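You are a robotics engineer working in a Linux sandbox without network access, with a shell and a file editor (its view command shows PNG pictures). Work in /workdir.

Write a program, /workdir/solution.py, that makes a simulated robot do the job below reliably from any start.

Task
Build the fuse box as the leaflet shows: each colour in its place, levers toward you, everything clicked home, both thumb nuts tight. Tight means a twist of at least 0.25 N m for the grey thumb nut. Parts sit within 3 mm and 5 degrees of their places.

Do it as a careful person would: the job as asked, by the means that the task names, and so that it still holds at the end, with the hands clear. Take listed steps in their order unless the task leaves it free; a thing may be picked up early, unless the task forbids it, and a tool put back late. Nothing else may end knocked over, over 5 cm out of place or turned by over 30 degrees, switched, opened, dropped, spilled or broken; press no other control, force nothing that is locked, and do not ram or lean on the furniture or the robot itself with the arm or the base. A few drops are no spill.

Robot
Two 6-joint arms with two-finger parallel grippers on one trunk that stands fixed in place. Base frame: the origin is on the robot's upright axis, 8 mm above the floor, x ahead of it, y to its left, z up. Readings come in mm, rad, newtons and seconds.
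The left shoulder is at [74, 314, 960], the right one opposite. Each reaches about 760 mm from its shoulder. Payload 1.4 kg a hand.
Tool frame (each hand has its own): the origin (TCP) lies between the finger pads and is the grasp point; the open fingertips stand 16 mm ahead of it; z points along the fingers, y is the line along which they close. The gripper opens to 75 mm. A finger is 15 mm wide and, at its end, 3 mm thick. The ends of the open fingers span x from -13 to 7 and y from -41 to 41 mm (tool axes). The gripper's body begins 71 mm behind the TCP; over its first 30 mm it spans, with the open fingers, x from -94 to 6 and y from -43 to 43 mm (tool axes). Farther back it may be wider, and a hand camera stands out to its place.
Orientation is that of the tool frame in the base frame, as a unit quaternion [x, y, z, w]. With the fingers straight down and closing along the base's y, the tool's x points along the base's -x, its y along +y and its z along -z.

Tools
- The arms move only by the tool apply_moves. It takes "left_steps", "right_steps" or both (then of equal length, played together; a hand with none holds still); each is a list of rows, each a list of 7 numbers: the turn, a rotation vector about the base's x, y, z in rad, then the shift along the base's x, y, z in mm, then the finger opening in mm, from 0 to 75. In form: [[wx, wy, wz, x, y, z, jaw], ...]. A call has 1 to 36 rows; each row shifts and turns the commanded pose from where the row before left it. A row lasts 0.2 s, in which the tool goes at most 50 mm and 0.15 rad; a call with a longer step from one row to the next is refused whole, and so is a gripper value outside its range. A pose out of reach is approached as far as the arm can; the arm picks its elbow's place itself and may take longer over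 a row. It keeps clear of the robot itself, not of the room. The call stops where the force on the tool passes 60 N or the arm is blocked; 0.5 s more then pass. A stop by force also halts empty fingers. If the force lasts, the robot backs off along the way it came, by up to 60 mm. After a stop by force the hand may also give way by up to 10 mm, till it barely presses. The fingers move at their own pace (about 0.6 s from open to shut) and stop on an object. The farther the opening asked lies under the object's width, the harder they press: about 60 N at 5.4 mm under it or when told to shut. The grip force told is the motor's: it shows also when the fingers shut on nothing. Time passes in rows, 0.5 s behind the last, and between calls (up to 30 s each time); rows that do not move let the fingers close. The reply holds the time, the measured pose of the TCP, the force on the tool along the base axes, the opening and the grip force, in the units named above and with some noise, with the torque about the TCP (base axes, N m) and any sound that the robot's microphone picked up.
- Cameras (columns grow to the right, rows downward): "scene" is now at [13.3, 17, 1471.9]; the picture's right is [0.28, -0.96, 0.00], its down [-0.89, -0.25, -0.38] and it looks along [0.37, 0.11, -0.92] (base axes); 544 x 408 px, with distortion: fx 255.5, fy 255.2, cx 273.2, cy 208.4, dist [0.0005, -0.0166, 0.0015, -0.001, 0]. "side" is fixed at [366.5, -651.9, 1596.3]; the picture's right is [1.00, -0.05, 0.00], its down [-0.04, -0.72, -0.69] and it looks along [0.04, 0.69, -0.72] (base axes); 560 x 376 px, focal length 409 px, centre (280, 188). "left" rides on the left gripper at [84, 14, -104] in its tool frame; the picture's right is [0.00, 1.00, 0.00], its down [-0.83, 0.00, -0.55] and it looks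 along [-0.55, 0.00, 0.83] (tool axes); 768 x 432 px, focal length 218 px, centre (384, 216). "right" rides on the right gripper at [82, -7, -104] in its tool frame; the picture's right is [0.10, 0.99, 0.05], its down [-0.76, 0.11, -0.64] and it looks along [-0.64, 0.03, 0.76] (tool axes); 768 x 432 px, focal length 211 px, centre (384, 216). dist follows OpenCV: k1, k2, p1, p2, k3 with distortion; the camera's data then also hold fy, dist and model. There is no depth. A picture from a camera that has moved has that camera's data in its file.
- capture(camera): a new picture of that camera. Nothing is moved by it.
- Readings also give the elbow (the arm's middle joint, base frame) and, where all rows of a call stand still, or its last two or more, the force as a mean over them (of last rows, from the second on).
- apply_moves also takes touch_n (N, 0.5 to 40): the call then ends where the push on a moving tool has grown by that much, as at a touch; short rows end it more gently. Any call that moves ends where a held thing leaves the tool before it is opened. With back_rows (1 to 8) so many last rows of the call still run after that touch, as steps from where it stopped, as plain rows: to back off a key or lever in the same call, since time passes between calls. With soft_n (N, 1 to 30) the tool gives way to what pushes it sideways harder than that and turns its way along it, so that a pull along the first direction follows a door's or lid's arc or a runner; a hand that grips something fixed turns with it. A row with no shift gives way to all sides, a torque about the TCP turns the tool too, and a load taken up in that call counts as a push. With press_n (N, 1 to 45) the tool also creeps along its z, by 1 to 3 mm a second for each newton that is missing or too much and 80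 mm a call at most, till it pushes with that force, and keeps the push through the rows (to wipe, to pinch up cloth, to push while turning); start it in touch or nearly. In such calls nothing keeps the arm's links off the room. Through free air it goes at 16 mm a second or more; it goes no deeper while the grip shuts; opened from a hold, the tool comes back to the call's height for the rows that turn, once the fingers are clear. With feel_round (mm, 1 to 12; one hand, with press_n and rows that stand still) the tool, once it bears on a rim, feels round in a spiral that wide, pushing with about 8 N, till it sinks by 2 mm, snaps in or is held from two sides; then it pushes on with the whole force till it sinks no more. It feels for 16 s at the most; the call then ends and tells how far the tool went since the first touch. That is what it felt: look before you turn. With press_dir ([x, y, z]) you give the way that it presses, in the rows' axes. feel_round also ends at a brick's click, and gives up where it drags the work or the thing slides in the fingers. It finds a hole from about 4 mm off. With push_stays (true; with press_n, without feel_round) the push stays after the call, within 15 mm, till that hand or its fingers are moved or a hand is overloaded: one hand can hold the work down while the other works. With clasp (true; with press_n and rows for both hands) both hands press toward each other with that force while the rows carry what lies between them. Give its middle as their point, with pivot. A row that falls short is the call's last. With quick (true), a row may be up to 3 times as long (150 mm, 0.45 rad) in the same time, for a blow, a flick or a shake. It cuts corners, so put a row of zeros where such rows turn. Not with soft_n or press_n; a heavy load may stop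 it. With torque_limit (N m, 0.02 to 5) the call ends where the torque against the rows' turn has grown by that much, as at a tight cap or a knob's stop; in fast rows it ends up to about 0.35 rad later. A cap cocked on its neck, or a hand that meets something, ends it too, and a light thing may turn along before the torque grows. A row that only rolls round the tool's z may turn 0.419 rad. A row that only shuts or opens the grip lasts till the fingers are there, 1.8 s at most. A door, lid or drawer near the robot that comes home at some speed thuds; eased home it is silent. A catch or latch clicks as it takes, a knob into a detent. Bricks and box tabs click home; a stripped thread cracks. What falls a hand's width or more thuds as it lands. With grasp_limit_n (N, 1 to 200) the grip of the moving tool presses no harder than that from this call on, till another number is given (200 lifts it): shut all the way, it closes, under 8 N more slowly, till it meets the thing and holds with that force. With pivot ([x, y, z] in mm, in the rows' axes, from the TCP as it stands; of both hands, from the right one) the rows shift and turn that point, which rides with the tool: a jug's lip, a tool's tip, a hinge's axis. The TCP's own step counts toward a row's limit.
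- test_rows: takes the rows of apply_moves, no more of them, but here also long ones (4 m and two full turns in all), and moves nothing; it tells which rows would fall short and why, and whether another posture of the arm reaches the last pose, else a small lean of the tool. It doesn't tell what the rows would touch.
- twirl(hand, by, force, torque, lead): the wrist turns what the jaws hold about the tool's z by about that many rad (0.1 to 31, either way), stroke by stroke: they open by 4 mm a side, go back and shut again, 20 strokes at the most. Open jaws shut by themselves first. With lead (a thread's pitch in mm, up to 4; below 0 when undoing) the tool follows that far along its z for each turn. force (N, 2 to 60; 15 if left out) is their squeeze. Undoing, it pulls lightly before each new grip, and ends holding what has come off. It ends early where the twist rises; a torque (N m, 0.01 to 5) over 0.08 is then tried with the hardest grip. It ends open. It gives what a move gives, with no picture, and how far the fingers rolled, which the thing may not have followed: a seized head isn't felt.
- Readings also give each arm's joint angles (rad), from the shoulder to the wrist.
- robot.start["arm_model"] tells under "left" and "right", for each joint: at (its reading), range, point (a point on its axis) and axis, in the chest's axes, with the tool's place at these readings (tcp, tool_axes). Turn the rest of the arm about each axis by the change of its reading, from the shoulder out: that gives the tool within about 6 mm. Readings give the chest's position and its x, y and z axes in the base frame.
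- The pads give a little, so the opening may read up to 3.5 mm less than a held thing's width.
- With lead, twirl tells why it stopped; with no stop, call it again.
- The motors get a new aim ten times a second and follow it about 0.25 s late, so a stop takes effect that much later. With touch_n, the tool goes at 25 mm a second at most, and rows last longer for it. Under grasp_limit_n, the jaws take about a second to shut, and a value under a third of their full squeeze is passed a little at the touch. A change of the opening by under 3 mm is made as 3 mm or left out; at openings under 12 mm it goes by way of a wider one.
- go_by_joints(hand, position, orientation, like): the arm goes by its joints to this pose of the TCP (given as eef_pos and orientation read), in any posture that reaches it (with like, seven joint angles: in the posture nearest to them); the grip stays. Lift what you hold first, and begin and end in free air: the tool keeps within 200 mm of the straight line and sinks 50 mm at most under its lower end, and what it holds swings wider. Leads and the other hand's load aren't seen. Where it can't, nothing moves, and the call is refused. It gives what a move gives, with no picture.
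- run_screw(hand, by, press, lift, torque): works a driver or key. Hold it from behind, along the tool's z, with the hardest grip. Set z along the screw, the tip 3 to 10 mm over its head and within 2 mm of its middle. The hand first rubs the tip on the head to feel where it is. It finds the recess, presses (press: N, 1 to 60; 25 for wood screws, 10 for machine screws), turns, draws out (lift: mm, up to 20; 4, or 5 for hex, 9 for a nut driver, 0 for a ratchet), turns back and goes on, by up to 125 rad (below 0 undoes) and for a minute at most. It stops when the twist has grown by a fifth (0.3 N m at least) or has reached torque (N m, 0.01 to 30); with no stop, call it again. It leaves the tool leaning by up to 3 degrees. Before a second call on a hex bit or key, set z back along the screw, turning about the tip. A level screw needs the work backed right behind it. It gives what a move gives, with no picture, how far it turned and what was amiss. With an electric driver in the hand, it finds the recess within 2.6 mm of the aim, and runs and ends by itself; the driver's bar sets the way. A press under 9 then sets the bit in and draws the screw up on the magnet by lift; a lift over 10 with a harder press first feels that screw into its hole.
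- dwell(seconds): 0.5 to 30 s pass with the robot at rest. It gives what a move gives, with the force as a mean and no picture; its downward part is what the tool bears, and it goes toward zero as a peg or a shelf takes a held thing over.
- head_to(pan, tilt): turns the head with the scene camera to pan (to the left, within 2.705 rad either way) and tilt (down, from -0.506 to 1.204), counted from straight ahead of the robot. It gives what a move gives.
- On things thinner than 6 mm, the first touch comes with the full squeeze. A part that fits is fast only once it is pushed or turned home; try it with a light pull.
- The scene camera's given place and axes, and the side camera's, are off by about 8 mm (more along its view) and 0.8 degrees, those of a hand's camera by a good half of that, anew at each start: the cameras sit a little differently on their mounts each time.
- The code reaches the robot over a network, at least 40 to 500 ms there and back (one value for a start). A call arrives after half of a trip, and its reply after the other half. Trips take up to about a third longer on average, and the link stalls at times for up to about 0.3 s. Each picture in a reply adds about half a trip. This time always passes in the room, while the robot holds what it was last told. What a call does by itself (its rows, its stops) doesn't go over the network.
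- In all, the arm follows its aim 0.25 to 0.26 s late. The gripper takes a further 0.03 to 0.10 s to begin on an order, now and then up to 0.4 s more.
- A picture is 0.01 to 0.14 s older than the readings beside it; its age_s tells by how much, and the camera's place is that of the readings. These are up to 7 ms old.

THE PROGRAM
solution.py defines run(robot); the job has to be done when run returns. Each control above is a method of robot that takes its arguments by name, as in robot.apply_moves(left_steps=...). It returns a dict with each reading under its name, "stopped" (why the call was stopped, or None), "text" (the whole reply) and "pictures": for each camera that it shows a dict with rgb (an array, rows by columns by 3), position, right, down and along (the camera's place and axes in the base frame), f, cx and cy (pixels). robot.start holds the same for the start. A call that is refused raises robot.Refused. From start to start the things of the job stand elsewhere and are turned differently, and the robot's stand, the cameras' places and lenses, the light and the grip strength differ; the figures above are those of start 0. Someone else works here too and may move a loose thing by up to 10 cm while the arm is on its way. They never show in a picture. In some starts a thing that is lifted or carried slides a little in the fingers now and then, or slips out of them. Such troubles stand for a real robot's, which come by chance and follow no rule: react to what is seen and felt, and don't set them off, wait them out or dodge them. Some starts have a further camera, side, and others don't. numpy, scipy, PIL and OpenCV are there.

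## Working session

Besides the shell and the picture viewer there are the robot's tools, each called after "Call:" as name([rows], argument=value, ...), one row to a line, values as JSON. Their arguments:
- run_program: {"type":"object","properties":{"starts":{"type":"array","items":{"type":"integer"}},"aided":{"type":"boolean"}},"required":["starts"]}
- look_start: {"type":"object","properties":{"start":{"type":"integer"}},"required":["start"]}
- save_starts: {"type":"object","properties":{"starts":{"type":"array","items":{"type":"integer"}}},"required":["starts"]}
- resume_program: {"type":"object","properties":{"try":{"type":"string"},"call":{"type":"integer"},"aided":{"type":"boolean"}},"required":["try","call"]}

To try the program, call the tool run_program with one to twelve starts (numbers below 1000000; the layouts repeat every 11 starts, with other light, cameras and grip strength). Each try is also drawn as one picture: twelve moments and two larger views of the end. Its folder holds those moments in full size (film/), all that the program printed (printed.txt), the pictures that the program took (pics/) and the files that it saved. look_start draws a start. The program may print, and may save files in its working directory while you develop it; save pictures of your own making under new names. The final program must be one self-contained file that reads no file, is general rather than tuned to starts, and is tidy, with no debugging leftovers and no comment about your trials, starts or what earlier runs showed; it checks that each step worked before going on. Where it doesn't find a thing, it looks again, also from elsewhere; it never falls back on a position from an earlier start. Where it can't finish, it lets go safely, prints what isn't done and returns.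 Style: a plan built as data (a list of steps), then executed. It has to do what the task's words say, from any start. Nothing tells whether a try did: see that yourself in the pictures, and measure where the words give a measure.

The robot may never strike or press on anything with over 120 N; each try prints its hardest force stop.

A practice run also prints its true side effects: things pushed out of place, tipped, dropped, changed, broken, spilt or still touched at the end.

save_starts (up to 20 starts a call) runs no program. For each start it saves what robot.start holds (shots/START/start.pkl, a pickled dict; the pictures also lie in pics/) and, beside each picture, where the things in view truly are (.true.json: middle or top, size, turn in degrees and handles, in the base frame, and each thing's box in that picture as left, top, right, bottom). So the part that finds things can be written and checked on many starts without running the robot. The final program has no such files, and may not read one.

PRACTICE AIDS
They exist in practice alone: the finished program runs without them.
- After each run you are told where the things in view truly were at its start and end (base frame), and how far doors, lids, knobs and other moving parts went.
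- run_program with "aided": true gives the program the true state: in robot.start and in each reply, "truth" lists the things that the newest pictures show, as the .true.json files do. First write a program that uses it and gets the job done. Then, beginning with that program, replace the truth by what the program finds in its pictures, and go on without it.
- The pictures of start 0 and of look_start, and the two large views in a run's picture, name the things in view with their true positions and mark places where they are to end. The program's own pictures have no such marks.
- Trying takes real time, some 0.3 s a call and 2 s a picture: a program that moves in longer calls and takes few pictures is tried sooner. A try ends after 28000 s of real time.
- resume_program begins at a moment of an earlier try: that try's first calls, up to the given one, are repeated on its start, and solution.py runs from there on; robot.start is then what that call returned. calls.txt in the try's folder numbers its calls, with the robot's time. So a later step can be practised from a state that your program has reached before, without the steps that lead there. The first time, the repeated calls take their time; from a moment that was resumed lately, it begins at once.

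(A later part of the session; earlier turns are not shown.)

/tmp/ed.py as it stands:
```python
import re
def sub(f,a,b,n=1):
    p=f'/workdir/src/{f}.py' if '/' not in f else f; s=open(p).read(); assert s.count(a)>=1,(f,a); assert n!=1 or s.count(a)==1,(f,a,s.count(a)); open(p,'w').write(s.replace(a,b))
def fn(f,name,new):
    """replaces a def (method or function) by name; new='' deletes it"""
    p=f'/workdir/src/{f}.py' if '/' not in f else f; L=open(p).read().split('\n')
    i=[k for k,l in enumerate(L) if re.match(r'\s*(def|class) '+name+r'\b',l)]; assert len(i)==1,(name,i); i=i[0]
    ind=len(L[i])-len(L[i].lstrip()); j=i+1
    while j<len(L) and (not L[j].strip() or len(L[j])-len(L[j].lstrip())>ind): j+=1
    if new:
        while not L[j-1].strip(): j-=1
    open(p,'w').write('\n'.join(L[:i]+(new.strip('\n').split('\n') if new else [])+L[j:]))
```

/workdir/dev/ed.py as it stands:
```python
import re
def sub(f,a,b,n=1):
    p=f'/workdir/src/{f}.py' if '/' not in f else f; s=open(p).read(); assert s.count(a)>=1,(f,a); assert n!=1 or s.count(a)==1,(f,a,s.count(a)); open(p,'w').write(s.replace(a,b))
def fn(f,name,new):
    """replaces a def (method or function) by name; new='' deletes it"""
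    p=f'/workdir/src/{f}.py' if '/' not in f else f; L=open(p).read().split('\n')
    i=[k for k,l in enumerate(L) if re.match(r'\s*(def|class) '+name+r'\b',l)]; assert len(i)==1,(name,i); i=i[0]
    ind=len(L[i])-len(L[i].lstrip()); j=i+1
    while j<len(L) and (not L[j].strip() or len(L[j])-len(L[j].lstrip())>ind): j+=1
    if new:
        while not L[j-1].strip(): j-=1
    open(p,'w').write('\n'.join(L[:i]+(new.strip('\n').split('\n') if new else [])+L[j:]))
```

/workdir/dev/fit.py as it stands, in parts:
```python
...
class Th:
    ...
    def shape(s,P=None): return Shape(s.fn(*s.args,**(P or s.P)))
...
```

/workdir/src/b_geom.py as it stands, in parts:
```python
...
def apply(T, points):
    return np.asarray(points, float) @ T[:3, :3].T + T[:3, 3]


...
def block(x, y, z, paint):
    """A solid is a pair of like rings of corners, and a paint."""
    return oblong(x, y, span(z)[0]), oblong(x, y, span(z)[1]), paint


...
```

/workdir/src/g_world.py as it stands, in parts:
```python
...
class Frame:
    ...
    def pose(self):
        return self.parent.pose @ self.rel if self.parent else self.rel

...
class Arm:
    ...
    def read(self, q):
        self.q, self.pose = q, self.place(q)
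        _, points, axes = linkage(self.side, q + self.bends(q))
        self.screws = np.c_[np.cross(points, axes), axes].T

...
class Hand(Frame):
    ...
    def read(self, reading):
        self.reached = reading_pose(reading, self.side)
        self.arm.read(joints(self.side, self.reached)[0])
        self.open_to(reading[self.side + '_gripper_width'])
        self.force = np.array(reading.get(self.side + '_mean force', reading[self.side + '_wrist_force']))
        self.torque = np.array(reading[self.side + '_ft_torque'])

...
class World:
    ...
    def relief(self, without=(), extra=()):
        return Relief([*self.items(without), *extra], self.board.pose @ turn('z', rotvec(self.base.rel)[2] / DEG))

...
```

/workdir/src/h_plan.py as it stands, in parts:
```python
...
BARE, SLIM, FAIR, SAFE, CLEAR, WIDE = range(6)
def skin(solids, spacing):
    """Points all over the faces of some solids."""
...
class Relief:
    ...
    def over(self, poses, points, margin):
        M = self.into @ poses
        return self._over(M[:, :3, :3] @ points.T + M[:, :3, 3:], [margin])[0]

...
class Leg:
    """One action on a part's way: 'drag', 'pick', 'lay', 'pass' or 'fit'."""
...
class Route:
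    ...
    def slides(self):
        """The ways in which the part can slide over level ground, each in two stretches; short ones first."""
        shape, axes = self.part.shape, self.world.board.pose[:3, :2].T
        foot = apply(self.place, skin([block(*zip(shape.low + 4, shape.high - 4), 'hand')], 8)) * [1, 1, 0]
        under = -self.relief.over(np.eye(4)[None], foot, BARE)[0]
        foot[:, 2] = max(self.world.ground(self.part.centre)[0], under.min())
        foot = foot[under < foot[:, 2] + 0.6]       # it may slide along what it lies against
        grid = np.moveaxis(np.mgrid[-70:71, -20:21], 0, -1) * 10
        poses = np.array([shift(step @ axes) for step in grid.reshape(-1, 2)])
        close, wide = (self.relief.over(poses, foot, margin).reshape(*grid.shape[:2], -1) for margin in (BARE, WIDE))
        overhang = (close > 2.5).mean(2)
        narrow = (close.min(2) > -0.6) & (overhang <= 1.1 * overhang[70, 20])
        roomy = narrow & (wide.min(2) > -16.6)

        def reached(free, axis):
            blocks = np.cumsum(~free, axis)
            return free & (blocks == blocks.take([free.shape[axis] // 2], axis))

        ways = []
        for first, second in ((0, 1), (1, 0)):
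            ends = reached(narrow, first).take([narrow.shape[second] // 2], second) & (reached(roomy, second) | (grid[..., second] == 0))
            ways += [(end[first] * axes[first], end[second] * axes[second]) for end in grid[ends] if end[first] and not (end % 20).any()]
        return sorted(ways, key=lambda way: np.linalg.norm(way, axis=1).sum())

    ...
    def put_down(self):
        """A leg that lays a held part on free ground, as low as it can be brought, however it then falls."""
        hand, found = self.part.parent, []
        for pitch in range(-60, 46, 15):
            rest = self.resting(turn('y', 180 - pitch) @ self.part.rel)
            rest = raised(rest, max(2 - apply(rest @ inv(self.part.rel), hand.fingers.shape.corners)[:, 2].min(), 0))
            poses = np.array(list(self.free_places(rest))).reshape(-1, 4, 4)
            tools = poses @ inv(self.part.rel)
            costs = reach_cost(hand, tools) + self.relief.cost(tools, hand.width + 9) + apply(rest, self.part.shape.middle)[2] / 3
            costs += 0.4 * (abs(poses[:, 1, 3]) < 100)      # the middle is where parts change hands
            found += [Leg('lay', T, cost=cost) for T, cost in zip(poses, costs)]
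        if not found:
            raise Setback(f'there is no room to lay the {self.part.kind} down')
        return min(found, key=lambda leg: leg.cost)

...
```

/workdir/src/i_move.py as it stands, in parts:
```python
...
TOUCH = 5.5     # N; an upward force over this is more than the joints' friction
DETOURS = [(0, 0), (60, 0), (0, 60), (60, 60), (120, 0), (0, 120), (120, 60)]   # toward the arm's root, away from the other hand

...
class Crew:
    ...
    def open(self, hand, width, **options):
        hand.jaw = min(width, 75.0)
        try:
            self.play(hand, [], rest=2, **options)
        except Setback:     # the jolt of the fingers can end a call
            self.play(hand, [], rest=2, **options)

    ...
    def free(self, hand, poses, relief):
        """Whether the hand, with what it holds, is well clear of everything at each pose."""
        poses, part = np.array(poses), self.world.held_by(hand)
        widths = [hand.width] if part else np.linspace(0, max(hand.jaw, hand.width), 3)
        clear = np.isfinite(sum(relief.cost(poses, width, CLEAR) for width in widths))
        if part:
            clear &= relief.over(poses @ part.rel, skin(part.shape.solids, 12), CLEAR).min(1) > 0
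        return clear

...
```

View /workdir/v/a.png

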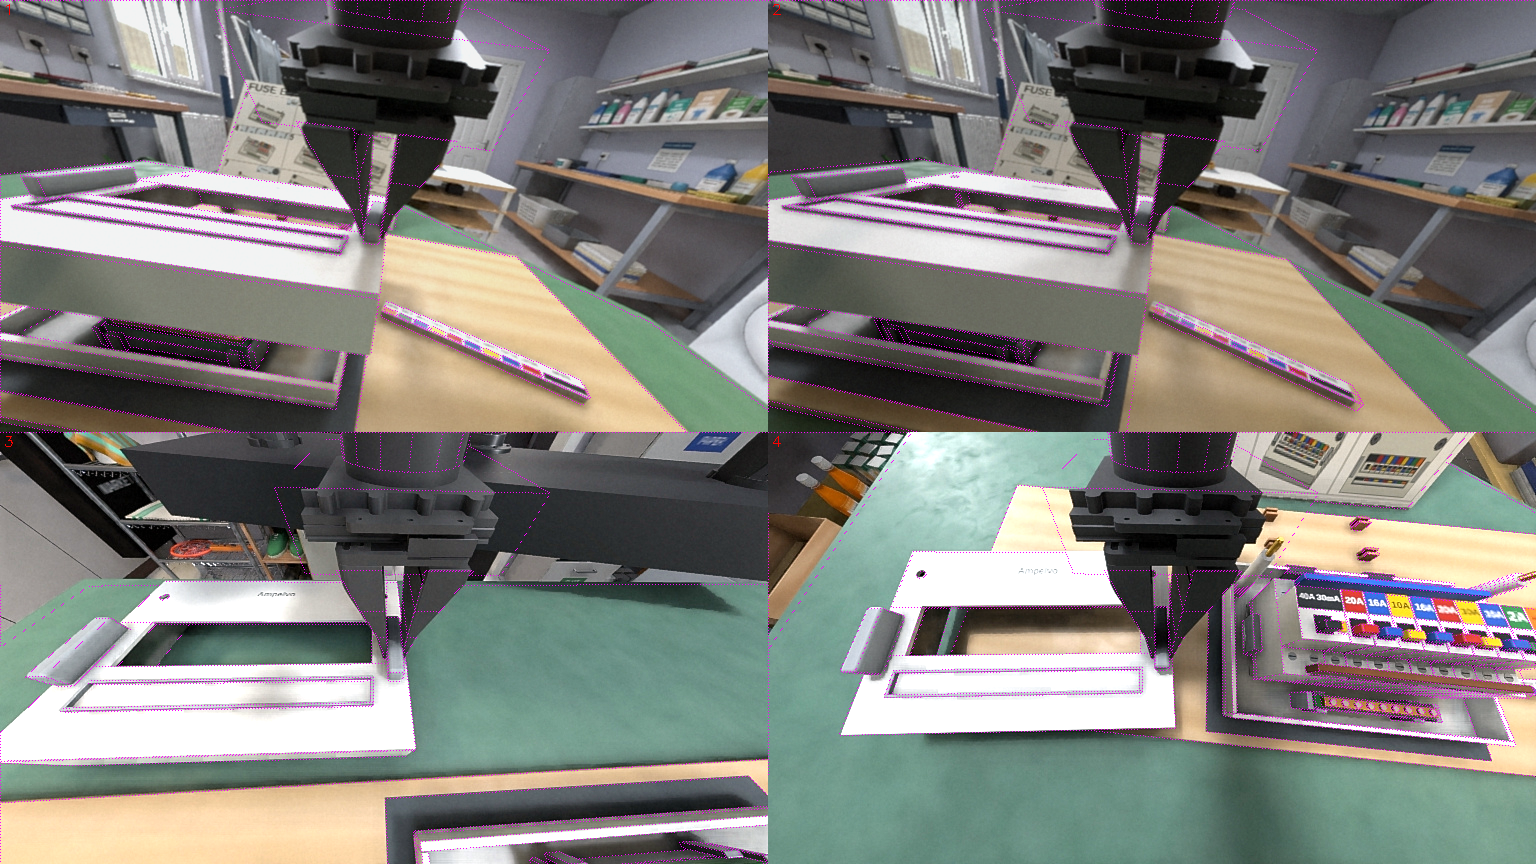

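```bash
cd /workdir && python3 - <<'E'
exec(open('dev/ed.py').read())
sub('i_move','''            clear &= relief.over(poses @ part.rel, skin(part.shape.solids, 12), CLEAR).min(1) > 0
''','''            points = apply(part.rel, skin([block(*zip(part.shape.low, part.shape.high), 'hand')], 12))
            clear &= (relief.over(poses, points, CLEAR) > DROOP * np.linalg.norm(points, axis=1)).all(1)
''')
sub('i_move','''DETOURS = ''','''DROOP = 0.06    # rad; how far a held part may come to hang down
DETOURS = ''')
sub('h_plan','''            found += [Leg('lay', T''','''            costs += (1 - poses[:, :3, 0] @ self.part.pose[:3, 0]) * self.part.shape.radius / 100
            found += [Leg('lay', T''')
E
head -22 runs/029_start72/trace.txt | cut -c1-130; grep -E 'busbar' runs/029_start75/trace.txt | cut -c1-130 | uniq -f1; cut -c1-190 /tmp/pert7.txt | awk '{print $1,$2,$3,$4,$5,$9,$10,$11,$12,$13,$18,$19,$(NF-2),$(NF-1)}'
```

```text
missing [] scale 1.031
[42] grommet pick c8.0 l at[0,0,19] yx z[0.0,-0.7,-0.7] sk0 lean49
[56] grommet fit c0.0
   off [0.1,-0.5,0.5] [1.0,0.4,-0.6] sup 0.42 base [0.3,-0.3,0.1] [-0.1,0.1,0.1]
[81] grommet pick c7.1 r at[0,0,19] yx z[0.0,0.7,-0.7] sk0 lean47
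[94] grommet fit c0.0
   off [0.0,0.0,0.4] [0.2,0.0,0.7] sup 0.48 base [-0.1,-0.1,0.1] [-0.1,0.1,-0.0]
[123] earth bar pick c1.8 r at[0,0,9] yy z[-0.3,0.0,-1.0] sk0 lean15
[138] earth bar fit c0.0
   off [-0.7,-0.3,0.6] [-1.0,0.6,-0.1] sup 0.16 base [0.1,0.4,0.2] [-0.1,0.1,0.1]
[170] switch pick c9.9 l at[0,0,55] yy z[-0.7,0.0,-0.7] sk0 lean45
[184] switch lay c0.0 [290.0,200.0]
[201] switch pick c1.4 l at[0,0,55] yy z[0.1,0.0,-1.0] sk0 lean6
[213] switch fit c0.0
   off [-0.4,-0.0,0.4] [0.1,0.3,0.4] sup 0.41 base [0.0,0.3,0.1] [-0.2,0.1,0.0]
[248] red pick c4.1 l at[5,0,66] yy z[0.5,0.0,-0.9] sk0 lean30
[259] red fit c0.0
   off [0.1,-0.1,0.7] [0.2,-0.3,0.2] sup 0.49 base [-0.1,0.3,0.1] [-0.2,0.1,-0.0]
[295] blue pick c3.5 l at[5,0,66] yy z[0.5,0.0,-0.9] sk0 lean30
[307] blue fit c0.0
   off [0.0,-0.2,0.6] [-0.0,-0.2,0.5] sup 0.49 base [-0.2,0.6,0.1] [-0.2,0.1,-0.1]
[344] yellow pick c3.5 l at[5,0,66] yy z[0.5,0.0,-0.9] sk0 lean30
[674] brown busbar pick c36.5 l at[51,-5,2] yz z[-0.3,1.0,0.0] sk-6 lean15
[692] !! brown busbar: the brown busbar is not as it seemed
[692] brown busbar lay c1.4 [309.0,181.0]
[704] brown busbar pick c23.6 r at[67,-4,2] yz z[0.0,1.0,0.0] sk0 lean0
[707] !! brown busbar: the brown busbar is not as it seemed
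[707] brown busbar pick c25.1 r at[51,-4,2] yz z[0.0,1.0,0.0] sk0 lean0
[721] brown busbar hand_over c0.0 l at[0,0,9] yy z[0.3,0.0,-1.0] sk0.0 lean32
[740] brown busbar fit c0.2
[765] !! blue busbar: no way to bring it is found
[773] blue busbar drag c26.1 l from[43.0,206.0,-5.0] by[-200.0,-0.0,0.0] at[73.0,4.0,7.0] lean27
[783] blue busbar drag c23.0 l from[-160.0,211.0,-8.0] by[-80.0,-0.0,0.0] at[-30.0,6.0,7.0] lean53
[793] !! blue busbar: no way to bring it is found
[889] blue busbar drag c21.8 l from[-241.0,213.0,-8.0] by[-200.0,-0.0,0.0] at[69.0,5.0,7.0] lean53
[899] blue busbar drag c18.6 l from[-443.0,215.0,-8.0] by[-60.0,-0.0,0.0] at[-47.0,5.0,6.0] lean40
[909] blue busbar drag c18.4 l from[-501.0,221.0,-8.0] by[-0.0,-200.0,0.0] at[-20.0,6.0,11.0] lean48
[919] blue busbar pick c32.4 l at[67,-4,2] yz z[0.0,1.0,0.0] sk0 lean0
[935] blue busbar lay c0.0 [332.0,0.0]
[946] blue busbar pick c20.6 r at[-67,-4,2] yz z[0.0,1.0,0.0] sk0 lean0
[965] blue busbar hand_over c0.0 l at[0,0,7] yy z[0.0,0.0,-1.0] sk0.0 lean41
[991] blue busbar fit c0.3
25_33 53/51 37/54 42/55 51/32 40/44 41/58 60/50 59/50 44/47 44/48 41/52 1.002 96
25_37 57/58 35/56 43/54 45/56 39/49 35/63 55/57 31/52 44/50 49/49 35/56 0.983 84
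25_41 51/50 55/57 43/56 45/42 40/50 56/58 59/57 57/54 46/55 51/50 53/59 1.016 76
25_43 54/50 46/55 45/49 47/50 44/53 49/58 57/56 56/55 46/54 42/51 47/55 1.022 63
26_34 51/49 63/50 42/54 49/51 45/48 52/56 53/57 64/55 48/53 34/50 58/61 1.024 79
26_35 36/51 38/52 38/50 41/56 34/52 39/53 46/48 37/51 40/49 43/49 38/57 1.023 90
```

```bash
cd /workdir && ls runs/029_start75 | grep -E 'ck0(7[6-9]|8)'; cat dev/plan_map.py | head -50; grep -E 'cover' runs/029_start72/trace.txt | head -4; ./q "
L=loadlog(29,75)
for e in L:
  if 'things' in e and 760<e['n']<890:
    for k,T,n,u,h in e['things']:
      if k=='blue busbar': print(e['n'],fmt(inv(e['things'][0][1])@T),n,round(u,2))
moves(L,'blue comb')
" | head -30
```

```text
ck0772_drag.bin
ck0782_drag.bin
ck0888_drag.bin
ck0898_drag.bin
def topmap(F,name='a',extra=(),win=(150,850,-520,620),s=1.1,marks=()):
    """the relief from above, robot at the bottom"""
    W=F.world; x0,x1,y0,y1=win
    X,Y=np.meshgrid(np.arange(x1,x0,-1/s),np.arange(y1,y0,-1/s),indexing='ij')
    R=W.relief(extra=list(extra)); P=np.stack([X,Y,0*X+W.board.pose[2,3]],-1).reshape(-1,3)
    H=-R.over(np.eye(4)[None],P,BARE)[0].reshape(X.shape)
    im=cv2.applyColorMap(np.clip((np.sign(H+12)*abs(H+12)**.6)*17,0,255).astype(np.uint8),cv2.COLORMAP_TURBO)[:,:,::-1].copy()
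    px=lambda p:(int((y1-p[1])*s),int((x1-p[0])*s))
    for p in W.parts:
        if p.rel is not None: cv2.putText(im,p.kind[:9],px(p.centre),0,.4,(255,255,255),1)
    for sd in SIDES:
        for r in (600,700): cv2.circle(im,px(ROOT[sd]),int(r*s),(200,200,200),1)
    for m in marks: cv2.circle(im,px(m),3,(255,0,255),-1)
    sheet([im],1,name)
def say(F,part,leg):
    W=F.world; K=inv(W.board.pose)
    if not leg: return 'None'
    s=f"{part.kind}@{apply(K,part.centre).round().tolist()} {leg.action} c{leg.cost:.1f}"
    if leg.action=='drag':
        T=leg.tool; s+=f" {leg.hand.side} by{(K[:3,:3]@leg.way).round().tolist()} at{apply(inv(leg.pose)@T,lowest_tip(T)).round().tolist()}"
    elif leg.action=='pick':
        G=grasps_of(part.kind,W.scale); T=off_ground(W,*G.askew(leg.pose,leg.skew))[leg.grasp]; s+=f" {leg.hand.side} at{G.points[leg.grasp].round().tolist()} w{G.widths[leg.grasp]:.0f} sk{leg.skew} then {leg.then and leg.then.action}"
    else: return s
    q,m=leg.hand.reach(T)
    return s+f" lean{np.degrees(np.arccos(-T[2,2])):.0f} q{q.round(2).tolist()} m{m:.1f}"
def plan_for(F,kind,idx=None):
    W=F.world; step=[s for s in PLAN if s.kind==kind][idx or 0]; goal=raised(F.seat(step),step.release)
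    loose=[p for p in W.parts if p.rel is not None and p not in F.fitted]
    for p in loose:
        if p.kind==kind:
            t=time.time(); c,q,leg=first_move(W,p,loose,goal); print(apply(inv(W.board.pose),p.centre).round(),'%.1f'%c,say(F,q,leg),'%.1fs'%(time.time()-t))
def slacks(F,p,top=4):
    W=F.world; R=Route(W,p); G=R.grasps; out=[]
    for tw in R.kind.twins:
        T=(R.flat if R.flat is not None else p.pose)@tw; tools=off_ground(W,T@R.poses,G.openings); ok=np.flatnonzero(G.open_at(T)); c=R.relief.cost(tools[ok],G.openings[ok]); ok,c=ok[np.isfinite(c)],c[np.isfinite(c)]
        for h in F.hands:
            if len(ok):
                q,m=h.reach(tools[ok]); k=np.argmax(m); out.append((round(m[k],1),h.side,round(np.degrees(np.arccos(-tools[ok[k],2,2]))),G.points[ok[k]].round().tolist(),round(c[k],1),round(G.costs[ok[k]],1),q[k].round(2).tolist()))
    print(p.kind,p.centre.round(),'dist',[round(np.linalg.norm((p.centre-ROOT[s])[:2])) for s in SIDES])
    for o in sorted(out,key=lambda o:-o[0])[:top]: print('  ',*o)
[898] cover pick c5.1 r at[-118,-12,55] yx z[0.0,-0.7,-0.7] sk0 lean45
[911] cover lay c10.8 [330.0,-220.0]
[1106] cover pick c15.2 l at[118,-12,51] yx z[0.0,-0.0,-1.0] sk0 lean0
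[1119] cover lay c0.0 [410.0,360.0]
764 [42.9, 203.8, -4.2] [2.6, 141.7, 108.3] 192 0.26
775 [41.7, 206.4, -8.3] [1.7, 126.6, 126.5] 261 0.3
777 [41.6, 206.6, -8.4] [1.5, 126.7, 126.6] 296 0.24
782 [-160.0, 209.0, -8.3] [0.2, 127.1, 127.3] 269 0.29
785 [-159.4, 209.3, -8.4] [0.2, 127.2, 127.2] 213 0.34
787 [-159.3, 209.2, -8.5] [0.3, 127.2, 127.2] 103 0.27
792 [-240.3, 212.6, -8.5] [0.0, 127.1, 127.3] 208 0.27
3 [689.0, 209.0, 739.0] -82.0 114 [732.0, 745.0]
782 [656.0, 409.0, 735.0] -80.0 90 [732.0, 738.0]
792 [643.0, 491.0, 735.0] -79.0 90 [732.0, 738.0]
898 [609.0, 687.0, 735.0] -79.0 90 [732.0, 738.0]
908 [602.0, 746.0, 735.0] -80.0 90 [732.0, 738.0]
918 [408.0, 711.0, 735.0] -83.0 90 [732.0, 738.0]
934 [407.0, 712.0, 741.0] -83.0 90 [738.0, 744.0]
936 [332.0, -7.0, 745.0] 101.0 91 [742.0, 748.0]
944 [333.0, -4.0, 735.0] 101.0 90 [732.0, 738.0]
964 [333.0, -3.0, 744.0] 100.0 90 [740.0, 747.0]
966 [418.0, -2.0, 931.0] -22.0 42 [900.0, 962.0]
992 [518.0, 218.0, 813.0] 102.0 0 [803.0, 823.0]
995 [519.0, 218.0, 805.0] 102.0 0 [795.0, 815.0]
998 [519.0, 220.0, 801.0] 102.0 0 [792.0, 811.0]
1011 [519.0, 221.0, 794.0] 102.0 0 [784.0, 803.0]
1247 [520.0, 223.0, 794.0] 102.0 0 [784.0, 803.0]
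1264 [521.0, 225.0, 794.0] 103.0 0 [784.0, 803.0]
1283 [522.0, 227.0, 794.0] 103.0 0 [784.0, 803.0]
1313 [523.0, 229.0, 794.0] 103.0 0 [784.0, 803.0]
1446 [521.0, 230.0, 794.0] 102.0 0 [784.0, 803.0]
1472 [516.0, 235.0, 794.0] 100.0 0 [784.0, 803.0]
```

```bash
cd /workdir && ./q "
L=loadlog(29,75)
F,h,v=scene(29,75,792,L); W=F.world
p=[p for p in W.parts if p.kind=='blue busbar'][0]
print(fmt(inv(W.board.pose)@p.pose), fmt(W.leaflet_rel))
R=Route(W,p); print(R.flat); S=R.slides(); K=W.board.pose[:3,:3]
print(len(S),[(np.array(w)@K)[:,:2].sum(0).round().tolist() for w in S][:40])
print(R.fingertip_leg(K@[-200,0,0]) is not None)
topmap(F,win=(150,850,-300,900),s=.9)
F=ck(29,75,888); W=F.world;p=[p for p in W.parts if p.kind=='blue busbar'][0]; print(fmt(inv(W.board.pose)@p.pose)); print(len(Route(W,p).slides()))
"; grep -n "def leaflet_model" -A8 src/c_models.py; grep -n "def table_model" -A5 src/c_models.py
```

```text
[-240.3, 212.6, -8.5] [0.0, 127.1, 127.3] [-50.2, 219.2, -1.7] [0.5, 0.1, -0.3]
True
0 []
True
[-241.3, 211.8, -8.3] [0.1, 126.5, 127.8]
156
29:def leaflet_model(half, paint):
30-    return moved(turn('x', -30), [block(half, (0, 2), (0, 1.414 * half), paint)])
31-
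32-
33-def trunk_model():
34-    return [block((-200, 180), 420, (700, 905), 'unknown'), block((0, 130), 230, (800, 1500), 'unknown')]
35-
36-
37-def board_model():
24:def table_model():
25-    outline = np.array([[-640, -360, 0], [565, -360, 0], [565, 85, 0], [190, 420, 0], [-640, 420, 0]], float)
26-    return [(outline - 30 * UP, outline + TABLE_Z * UP, 'table')]
27-
28-
29-def leaflet_model(half, paint):
```

View /workdir/v/a.png

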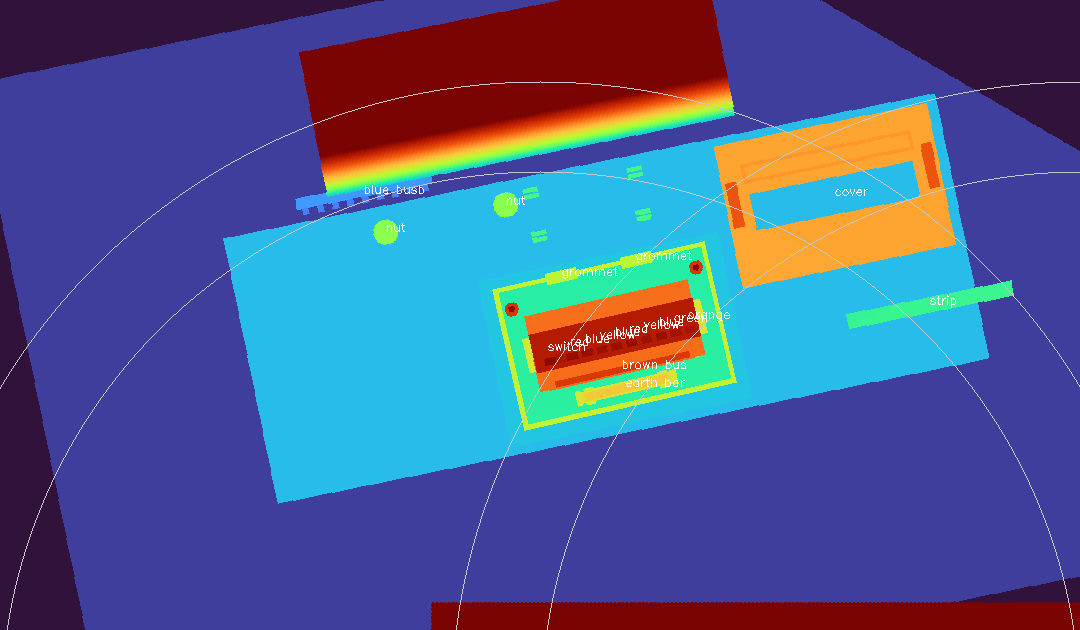

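```bash
cd /workdir && python3 - <<'E'
exec(open('dev/ed.py').read())
sub('h_plan','''        under = -self.relief.over(np.eye(4)[None], foot, BARE)[0]
''','''        under, beside = (-self.relief.over(np.eye(4)[None], foot, margin)[0] for margin in (BARE, FAIR))
''')
sub('h_plan','''foot[under < foot[:, 2] + 0.6]       #''','''foot[beside < max(foot[0, 2], beside.min()) + 0.6]       #''')
E
grep -E 'nut|switch' runs/029_start69/trace.txt | grep -v -e '!! nut \[' | cut -c1-130 | uniq -f1; ./q "
L=loadlog(29,75)
F,h,v=scene(29,75,792,L); W=F.world
plan_for(F,'blue busbar')
F,h,v=scene(29,75,764,L); plan_for(F,'blue busbar')
L=loadlog(29,69); last=[]
for e in L:
  if 'things' in e:
    for k,T,n,u,h in e['things']:
      c=apply(inv(e['things'][0][1])@T,[0,0,8])
      if k=='nut' and not h and not any(np.linalg.norm(c-l)<4 for l in last): last.append(c); print(e['n'],c.round(),T[:3,2].round(1),T[:3,3].round(),n,round(u,2))
F=ck(29,69,1762); print([ (np.degrees(h.arm.errors[:6]).round(1),h.arm.errors[12].round(1)) for h in F.hands])
p=[p for p in F.world.parts if p.kind=='nut' and p not in F.fitted][0]; slacks(F,p)
ns=[e['n'] for e in L if 'things' in e and eview(e).shows(p.centre) and np.linalg.norm(e['cam'][:3,3]-p.centre)<330]; print(ns)
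at(L,ns[:6]+[n for n in ns if n>1740][:14:2]+[1800,1808],p.centre,r=70,size=240,cols=5)
"
```

```text
missing ['red', 'green', 'orange', 'blue busbar', 'earth bar', 'grommet', 'nut', 'nut'] scale 0.981
[462] switch pick c16.2 l at[17,0,58] yy z[-0.6,0.0,0.8] sk0 lean53
[481] switch lay c0.0 [315.0,-205.0]
[483] !! switch: the switch has slid in the fingers
[483] switch lay c9.6 [315.0,-205.0]
[497] switch pick c2.8 r at[0,0,52] yy z[-0.8,0.0,-0.6] sk0 lean38
[511] switch fit c0.0
[1527] nut pick c6.7 l at[0,0,11] yy z[0.8,0.0,-0.6] sk0 lean52
[1542] nut fit c0.0
[1746] !! nut: no way to bring it is found
[1763] nut drag c50.1 l from[-248.0,205.0,1.0] by[-180.0,-0.0,0.0] at[16.0,-3.0,10.0] lean52
[1766] !! nut: the nut is not as it seemed
[1766] !! nut: no way to bring it is found
[1798] nut drag c56.3 l from[-251.0,208.0,-1.0] by[-180.0,-0.0,0.0] at[-0.0,-10.0,19.0] lean53
[1809] !! nut: the nut is not where it was
[1817] !! nut: no way to bring it is found
## failed nut 1881
[-240.  214.   -8.] 21.8 blue busbar@[-240.0, 214.0, -8.0] drag c21.8 left by[-200.0, -0.0, 0.0] at[68.0, 3.0, 5.0] lean53 q[0.53, 1.17, 1.05, 0.45, 1.58, -1.8] m32.8 12.1s
[ 43. 205.  -5.] 28.3 blue busbar@[43.0, 205.0, -5.0] drag c28.3 left by[-200.0, -0.0, 0.0] at[51.0, 4.0, 4.0] lean30 q[0.24, 1.27, 0.37, 1.19, 1.25, -2.35] m-43.8 13.2s
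1528 [-246.  185.    5.] [0. 0. 1.] [724. 148. 741.] 61 0.34
1528 [-250.  205.   -1.] [-1.  -0.1  0. ] [752. 151. 743.] 16 0.07
1563 [-112.   62.   78.] [-0.  0.  1.] [585.  32. 814.] 65 0.34
1618 [-113.   59.   76.] [0. 0. 1.] [581.  33. 811.] 62 0.42
1686 [-114.   56.   73.] [-0.  0.  1.] [579.  35. 808.] 62 0.43
1800 [-251.  210.   -3.] [0. 0. 1.] [746. 151. 733.] 46 0.18
1808 [-430.  210.   -3.] [0. 0. 1.] [769. 330. 733.] 69 0.0
[(array([3.5, 0.7, 0.2, 5.1, 0.7, 1.9]), np.float64(6.7)), (array([ 2.3, -0.8,  0.1, -2.4, -0.6,  1.1]), np.float64(-1.9))]Traceback (most recent call last):
  File "/workdir/dev/q.py", line 1, in <module>
    exec(open('/workdir/dev/lib.py').read()); exec(sys.argv[1])
                                              ~~~~^^^^^^^^^^^^^
  File "<string>", line 13, in <module>
  File "<string>", line 35, in slacks
ValueError: matmul: Input operand 0 does not have enough dimensions (has 0, gufunc core with signature (n?,k),(k,m?)->(n?,m?) requires 1)
```

View /workdir/v/a.png

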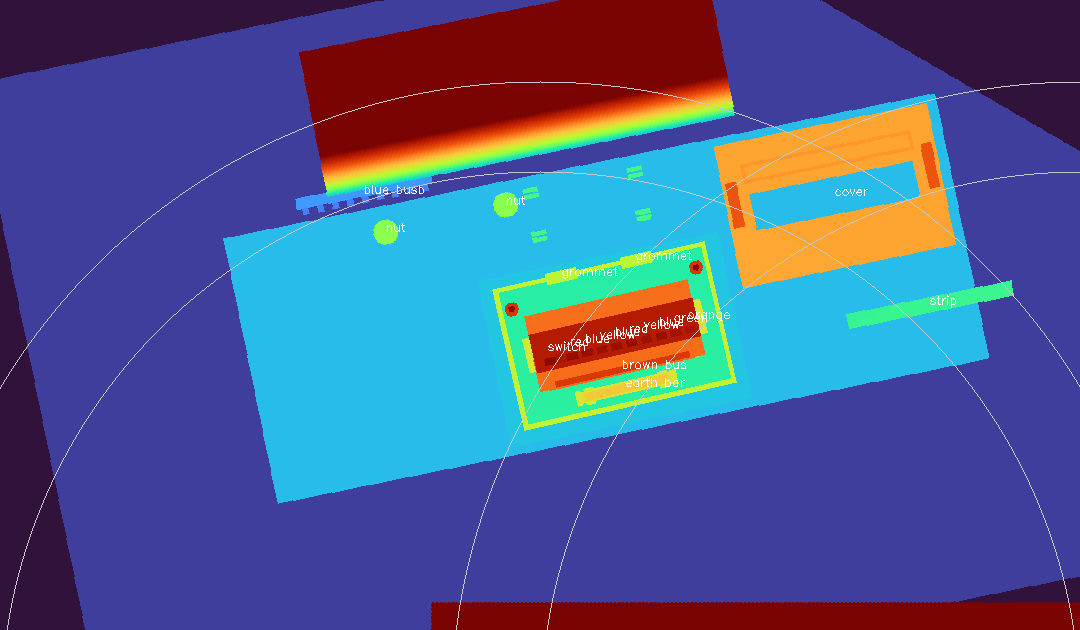

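```bash
cd /workdir && sed -i 's/(R.flat if R.flat is not None else p.pose)/R.place/' dev/plan_map.py && ./q "
L=loadlog(29,69)
F=ck(29,69,1762)
p=[p for p in F.world.parts if p.kind=='nut' and p not in F.fitted][0]; slacks(F,p)
ns=[e['n'] for e in L if 'things' in e and eview(e).shows(p.centre) and np.linalg.norm(e['cam'][:3,3]-p.centre)<260]; print(ns)
at(L,ns[:3]+[1528,1534,1764,1792,1800,1803,1808],p.centre,r=55,size=240,cols=5)
"
```

```text
nut [743. 149. 745.] dist [699, 817]
[463, 469, 471, 474, 480, 556, 924, 1062, 1066, 1069, 1076, 1314, 1318, 1320, 1325, 1328, 1330, 1528, 1531, 1535, 1541, 1748, 1756, 1765, 1767, 1775, 1783, 1791, 1800, 1802, 1818, 1826, 1834, 1842, 1850, 1858, 1866, 1874]
```

View /workdir/v/a.png

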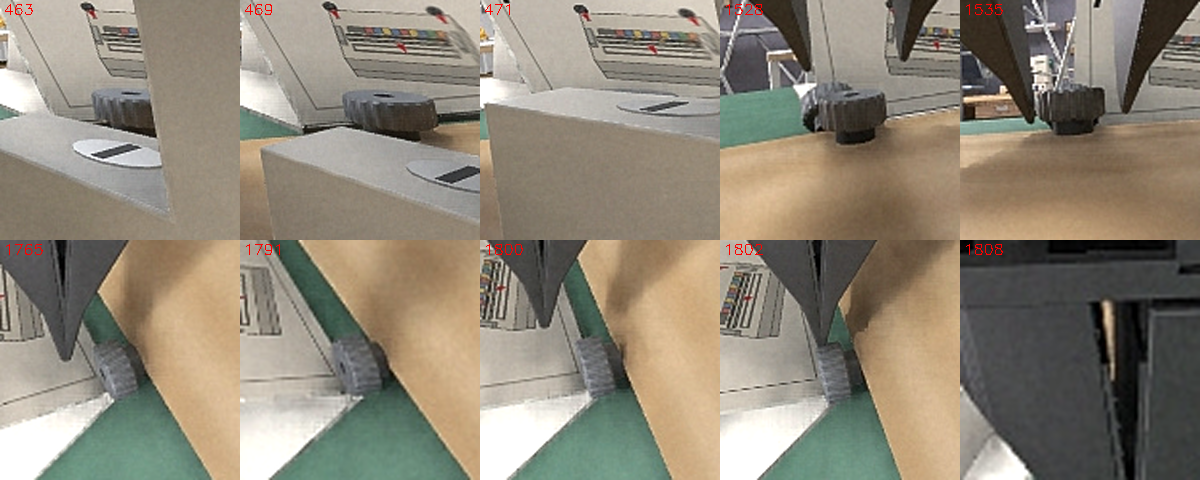

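```bash
cd /workdir && grep -E '^\[(6[0-9][0-9]|70[0-9])\]' runs/029_start73/trace.txt | cut -c1-120; ./q "
L=loadlog(29,73); moves(L,'residual')
print(' '.join('%d%s:%d/%d'%(e['n'],e['kw']['camera'][0],100*e['things'][0][3],100*e['things'][1][3]) for e in L if 'things' in e and 690<e['n']<830))
print([(e['n'],n,round(u,2)) for e in L if 'things' in e and 690<e['n']<830 for k,T,n,u,h in e['things'] if k=='switch'])
for n in (702,1071): F=ck(29,73,n); print([ (np.degrees(h.arm.errors[:6]).round(1),h.arm.errors[12].round(1)) for h in F.hands], F.world.board.pose[:3,3], [p.kind for p in F.world.parts if p.rel is None])
at(L,[704,707,717,727,737,767],[412,214,761],r=90,size=200,cols=6,model=True)
"
```

```text
[612] !! earth bar: the fingers shut to 0.0 mm, not 10.6 mm
[612] earth bar hand_over c18.0 l at[14,0,9] yy z[-0.3,0.0,-1.0] sk0.0 lean34
[632] earth bar fit c0.7
[703] switch pick c9.5 r at[0,0,51] yy z[0.9,0.0,-0.5] sk0 lean32
[708] !! switch: the switch is not where it was
3 [609.0, 402.0, 761.0] 106.0 90 [745.0, 778.0]
1583 [616.0, 404.0, 761.0] 119.0 90 [745.0, 778.0]
1597 [411.0, 214.0, 761.0] -119.0 90 [745.0, 778.0]
692l:19/27 694l:11/9 696l:45/0 698l:39/0 700l:29/31 702l:20/38 705r:49/56 707r:14/6 709r:2/7 711r:17/12 713r:34/26 715r:5/20 717r:6/0 719r:22/0 721r:42/27 723r:8/18 725r:33/0 727r:41/0 729r:9/0 731r:48/38 733r:5/18 735r:47/46 737r:7/0 739r:22/0 741r:43/30 743r:8/16 745r:35/0 748l:32/37 750l:19/40 752l:35/45 754l:13/34 756l:14/36 758l:48/4 760l:37/5 762l:37/28 764l:20/38 767r:14/9 769r:2/10 771r:18/21 773r:36/31 775r:5/26 777r:4/7 779r:23/5 781r:38/44 783r:4/11 785r:46/44 787r:4/4 789r:2/9 791r:18/33 793r:35/30 795r:44/48 798l:31/35 800l:20/40 802l:23/43 804l:12/33 806l:16/37 808l:46/3 810l:35/5 812l:37/30 814l:18/43 817r:15/5 819r:50/61 821r:33/8 823r:7/21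 825r:36/49 827r:7/4 829r:47/64
[(705, 113, np.float64(0.22)), (707, 299, np.float64(0.05)), (717, 238, np.float64(0.03)), (727, 206, np.float64(0.05)), (737, 154, np.float64(0.08)), (767, 137, np.float64(0.07)), (777, 233, np.float64(0.02)), (787, 219, np.float64(0.06)), (817, 206, np.float64(0.09)), (827, 324, np.float64(0.1))]
[(array([-0.1, -0.1,  0.5,  0.9,  2.2,  3.8]), np.float64(2.1)), (array([-3.5,  2.3, -2.3,  0.2, -4.3, -2.4]), np.float64(-13.8))] [460.324   7.45  743.745] ['cover', 'red', 'red', 'yellow', 'blue busbar', 'brown busbar', 'grommet', 'grommet']
[(array([ 1.4, -0.4,  0.2,  1.5,  2.3,  3.8]), np.float64(1.4)), (array([-1.2,  2.3, -3.6, -0.2, -3. , -1.5]), np.float64(-15.4))] [468.101  18.946 746.614] ['cover', 'red', 'red', 'yellow', 'blue busbar', 'brown busbar', 'grommet', 'grommet']
```

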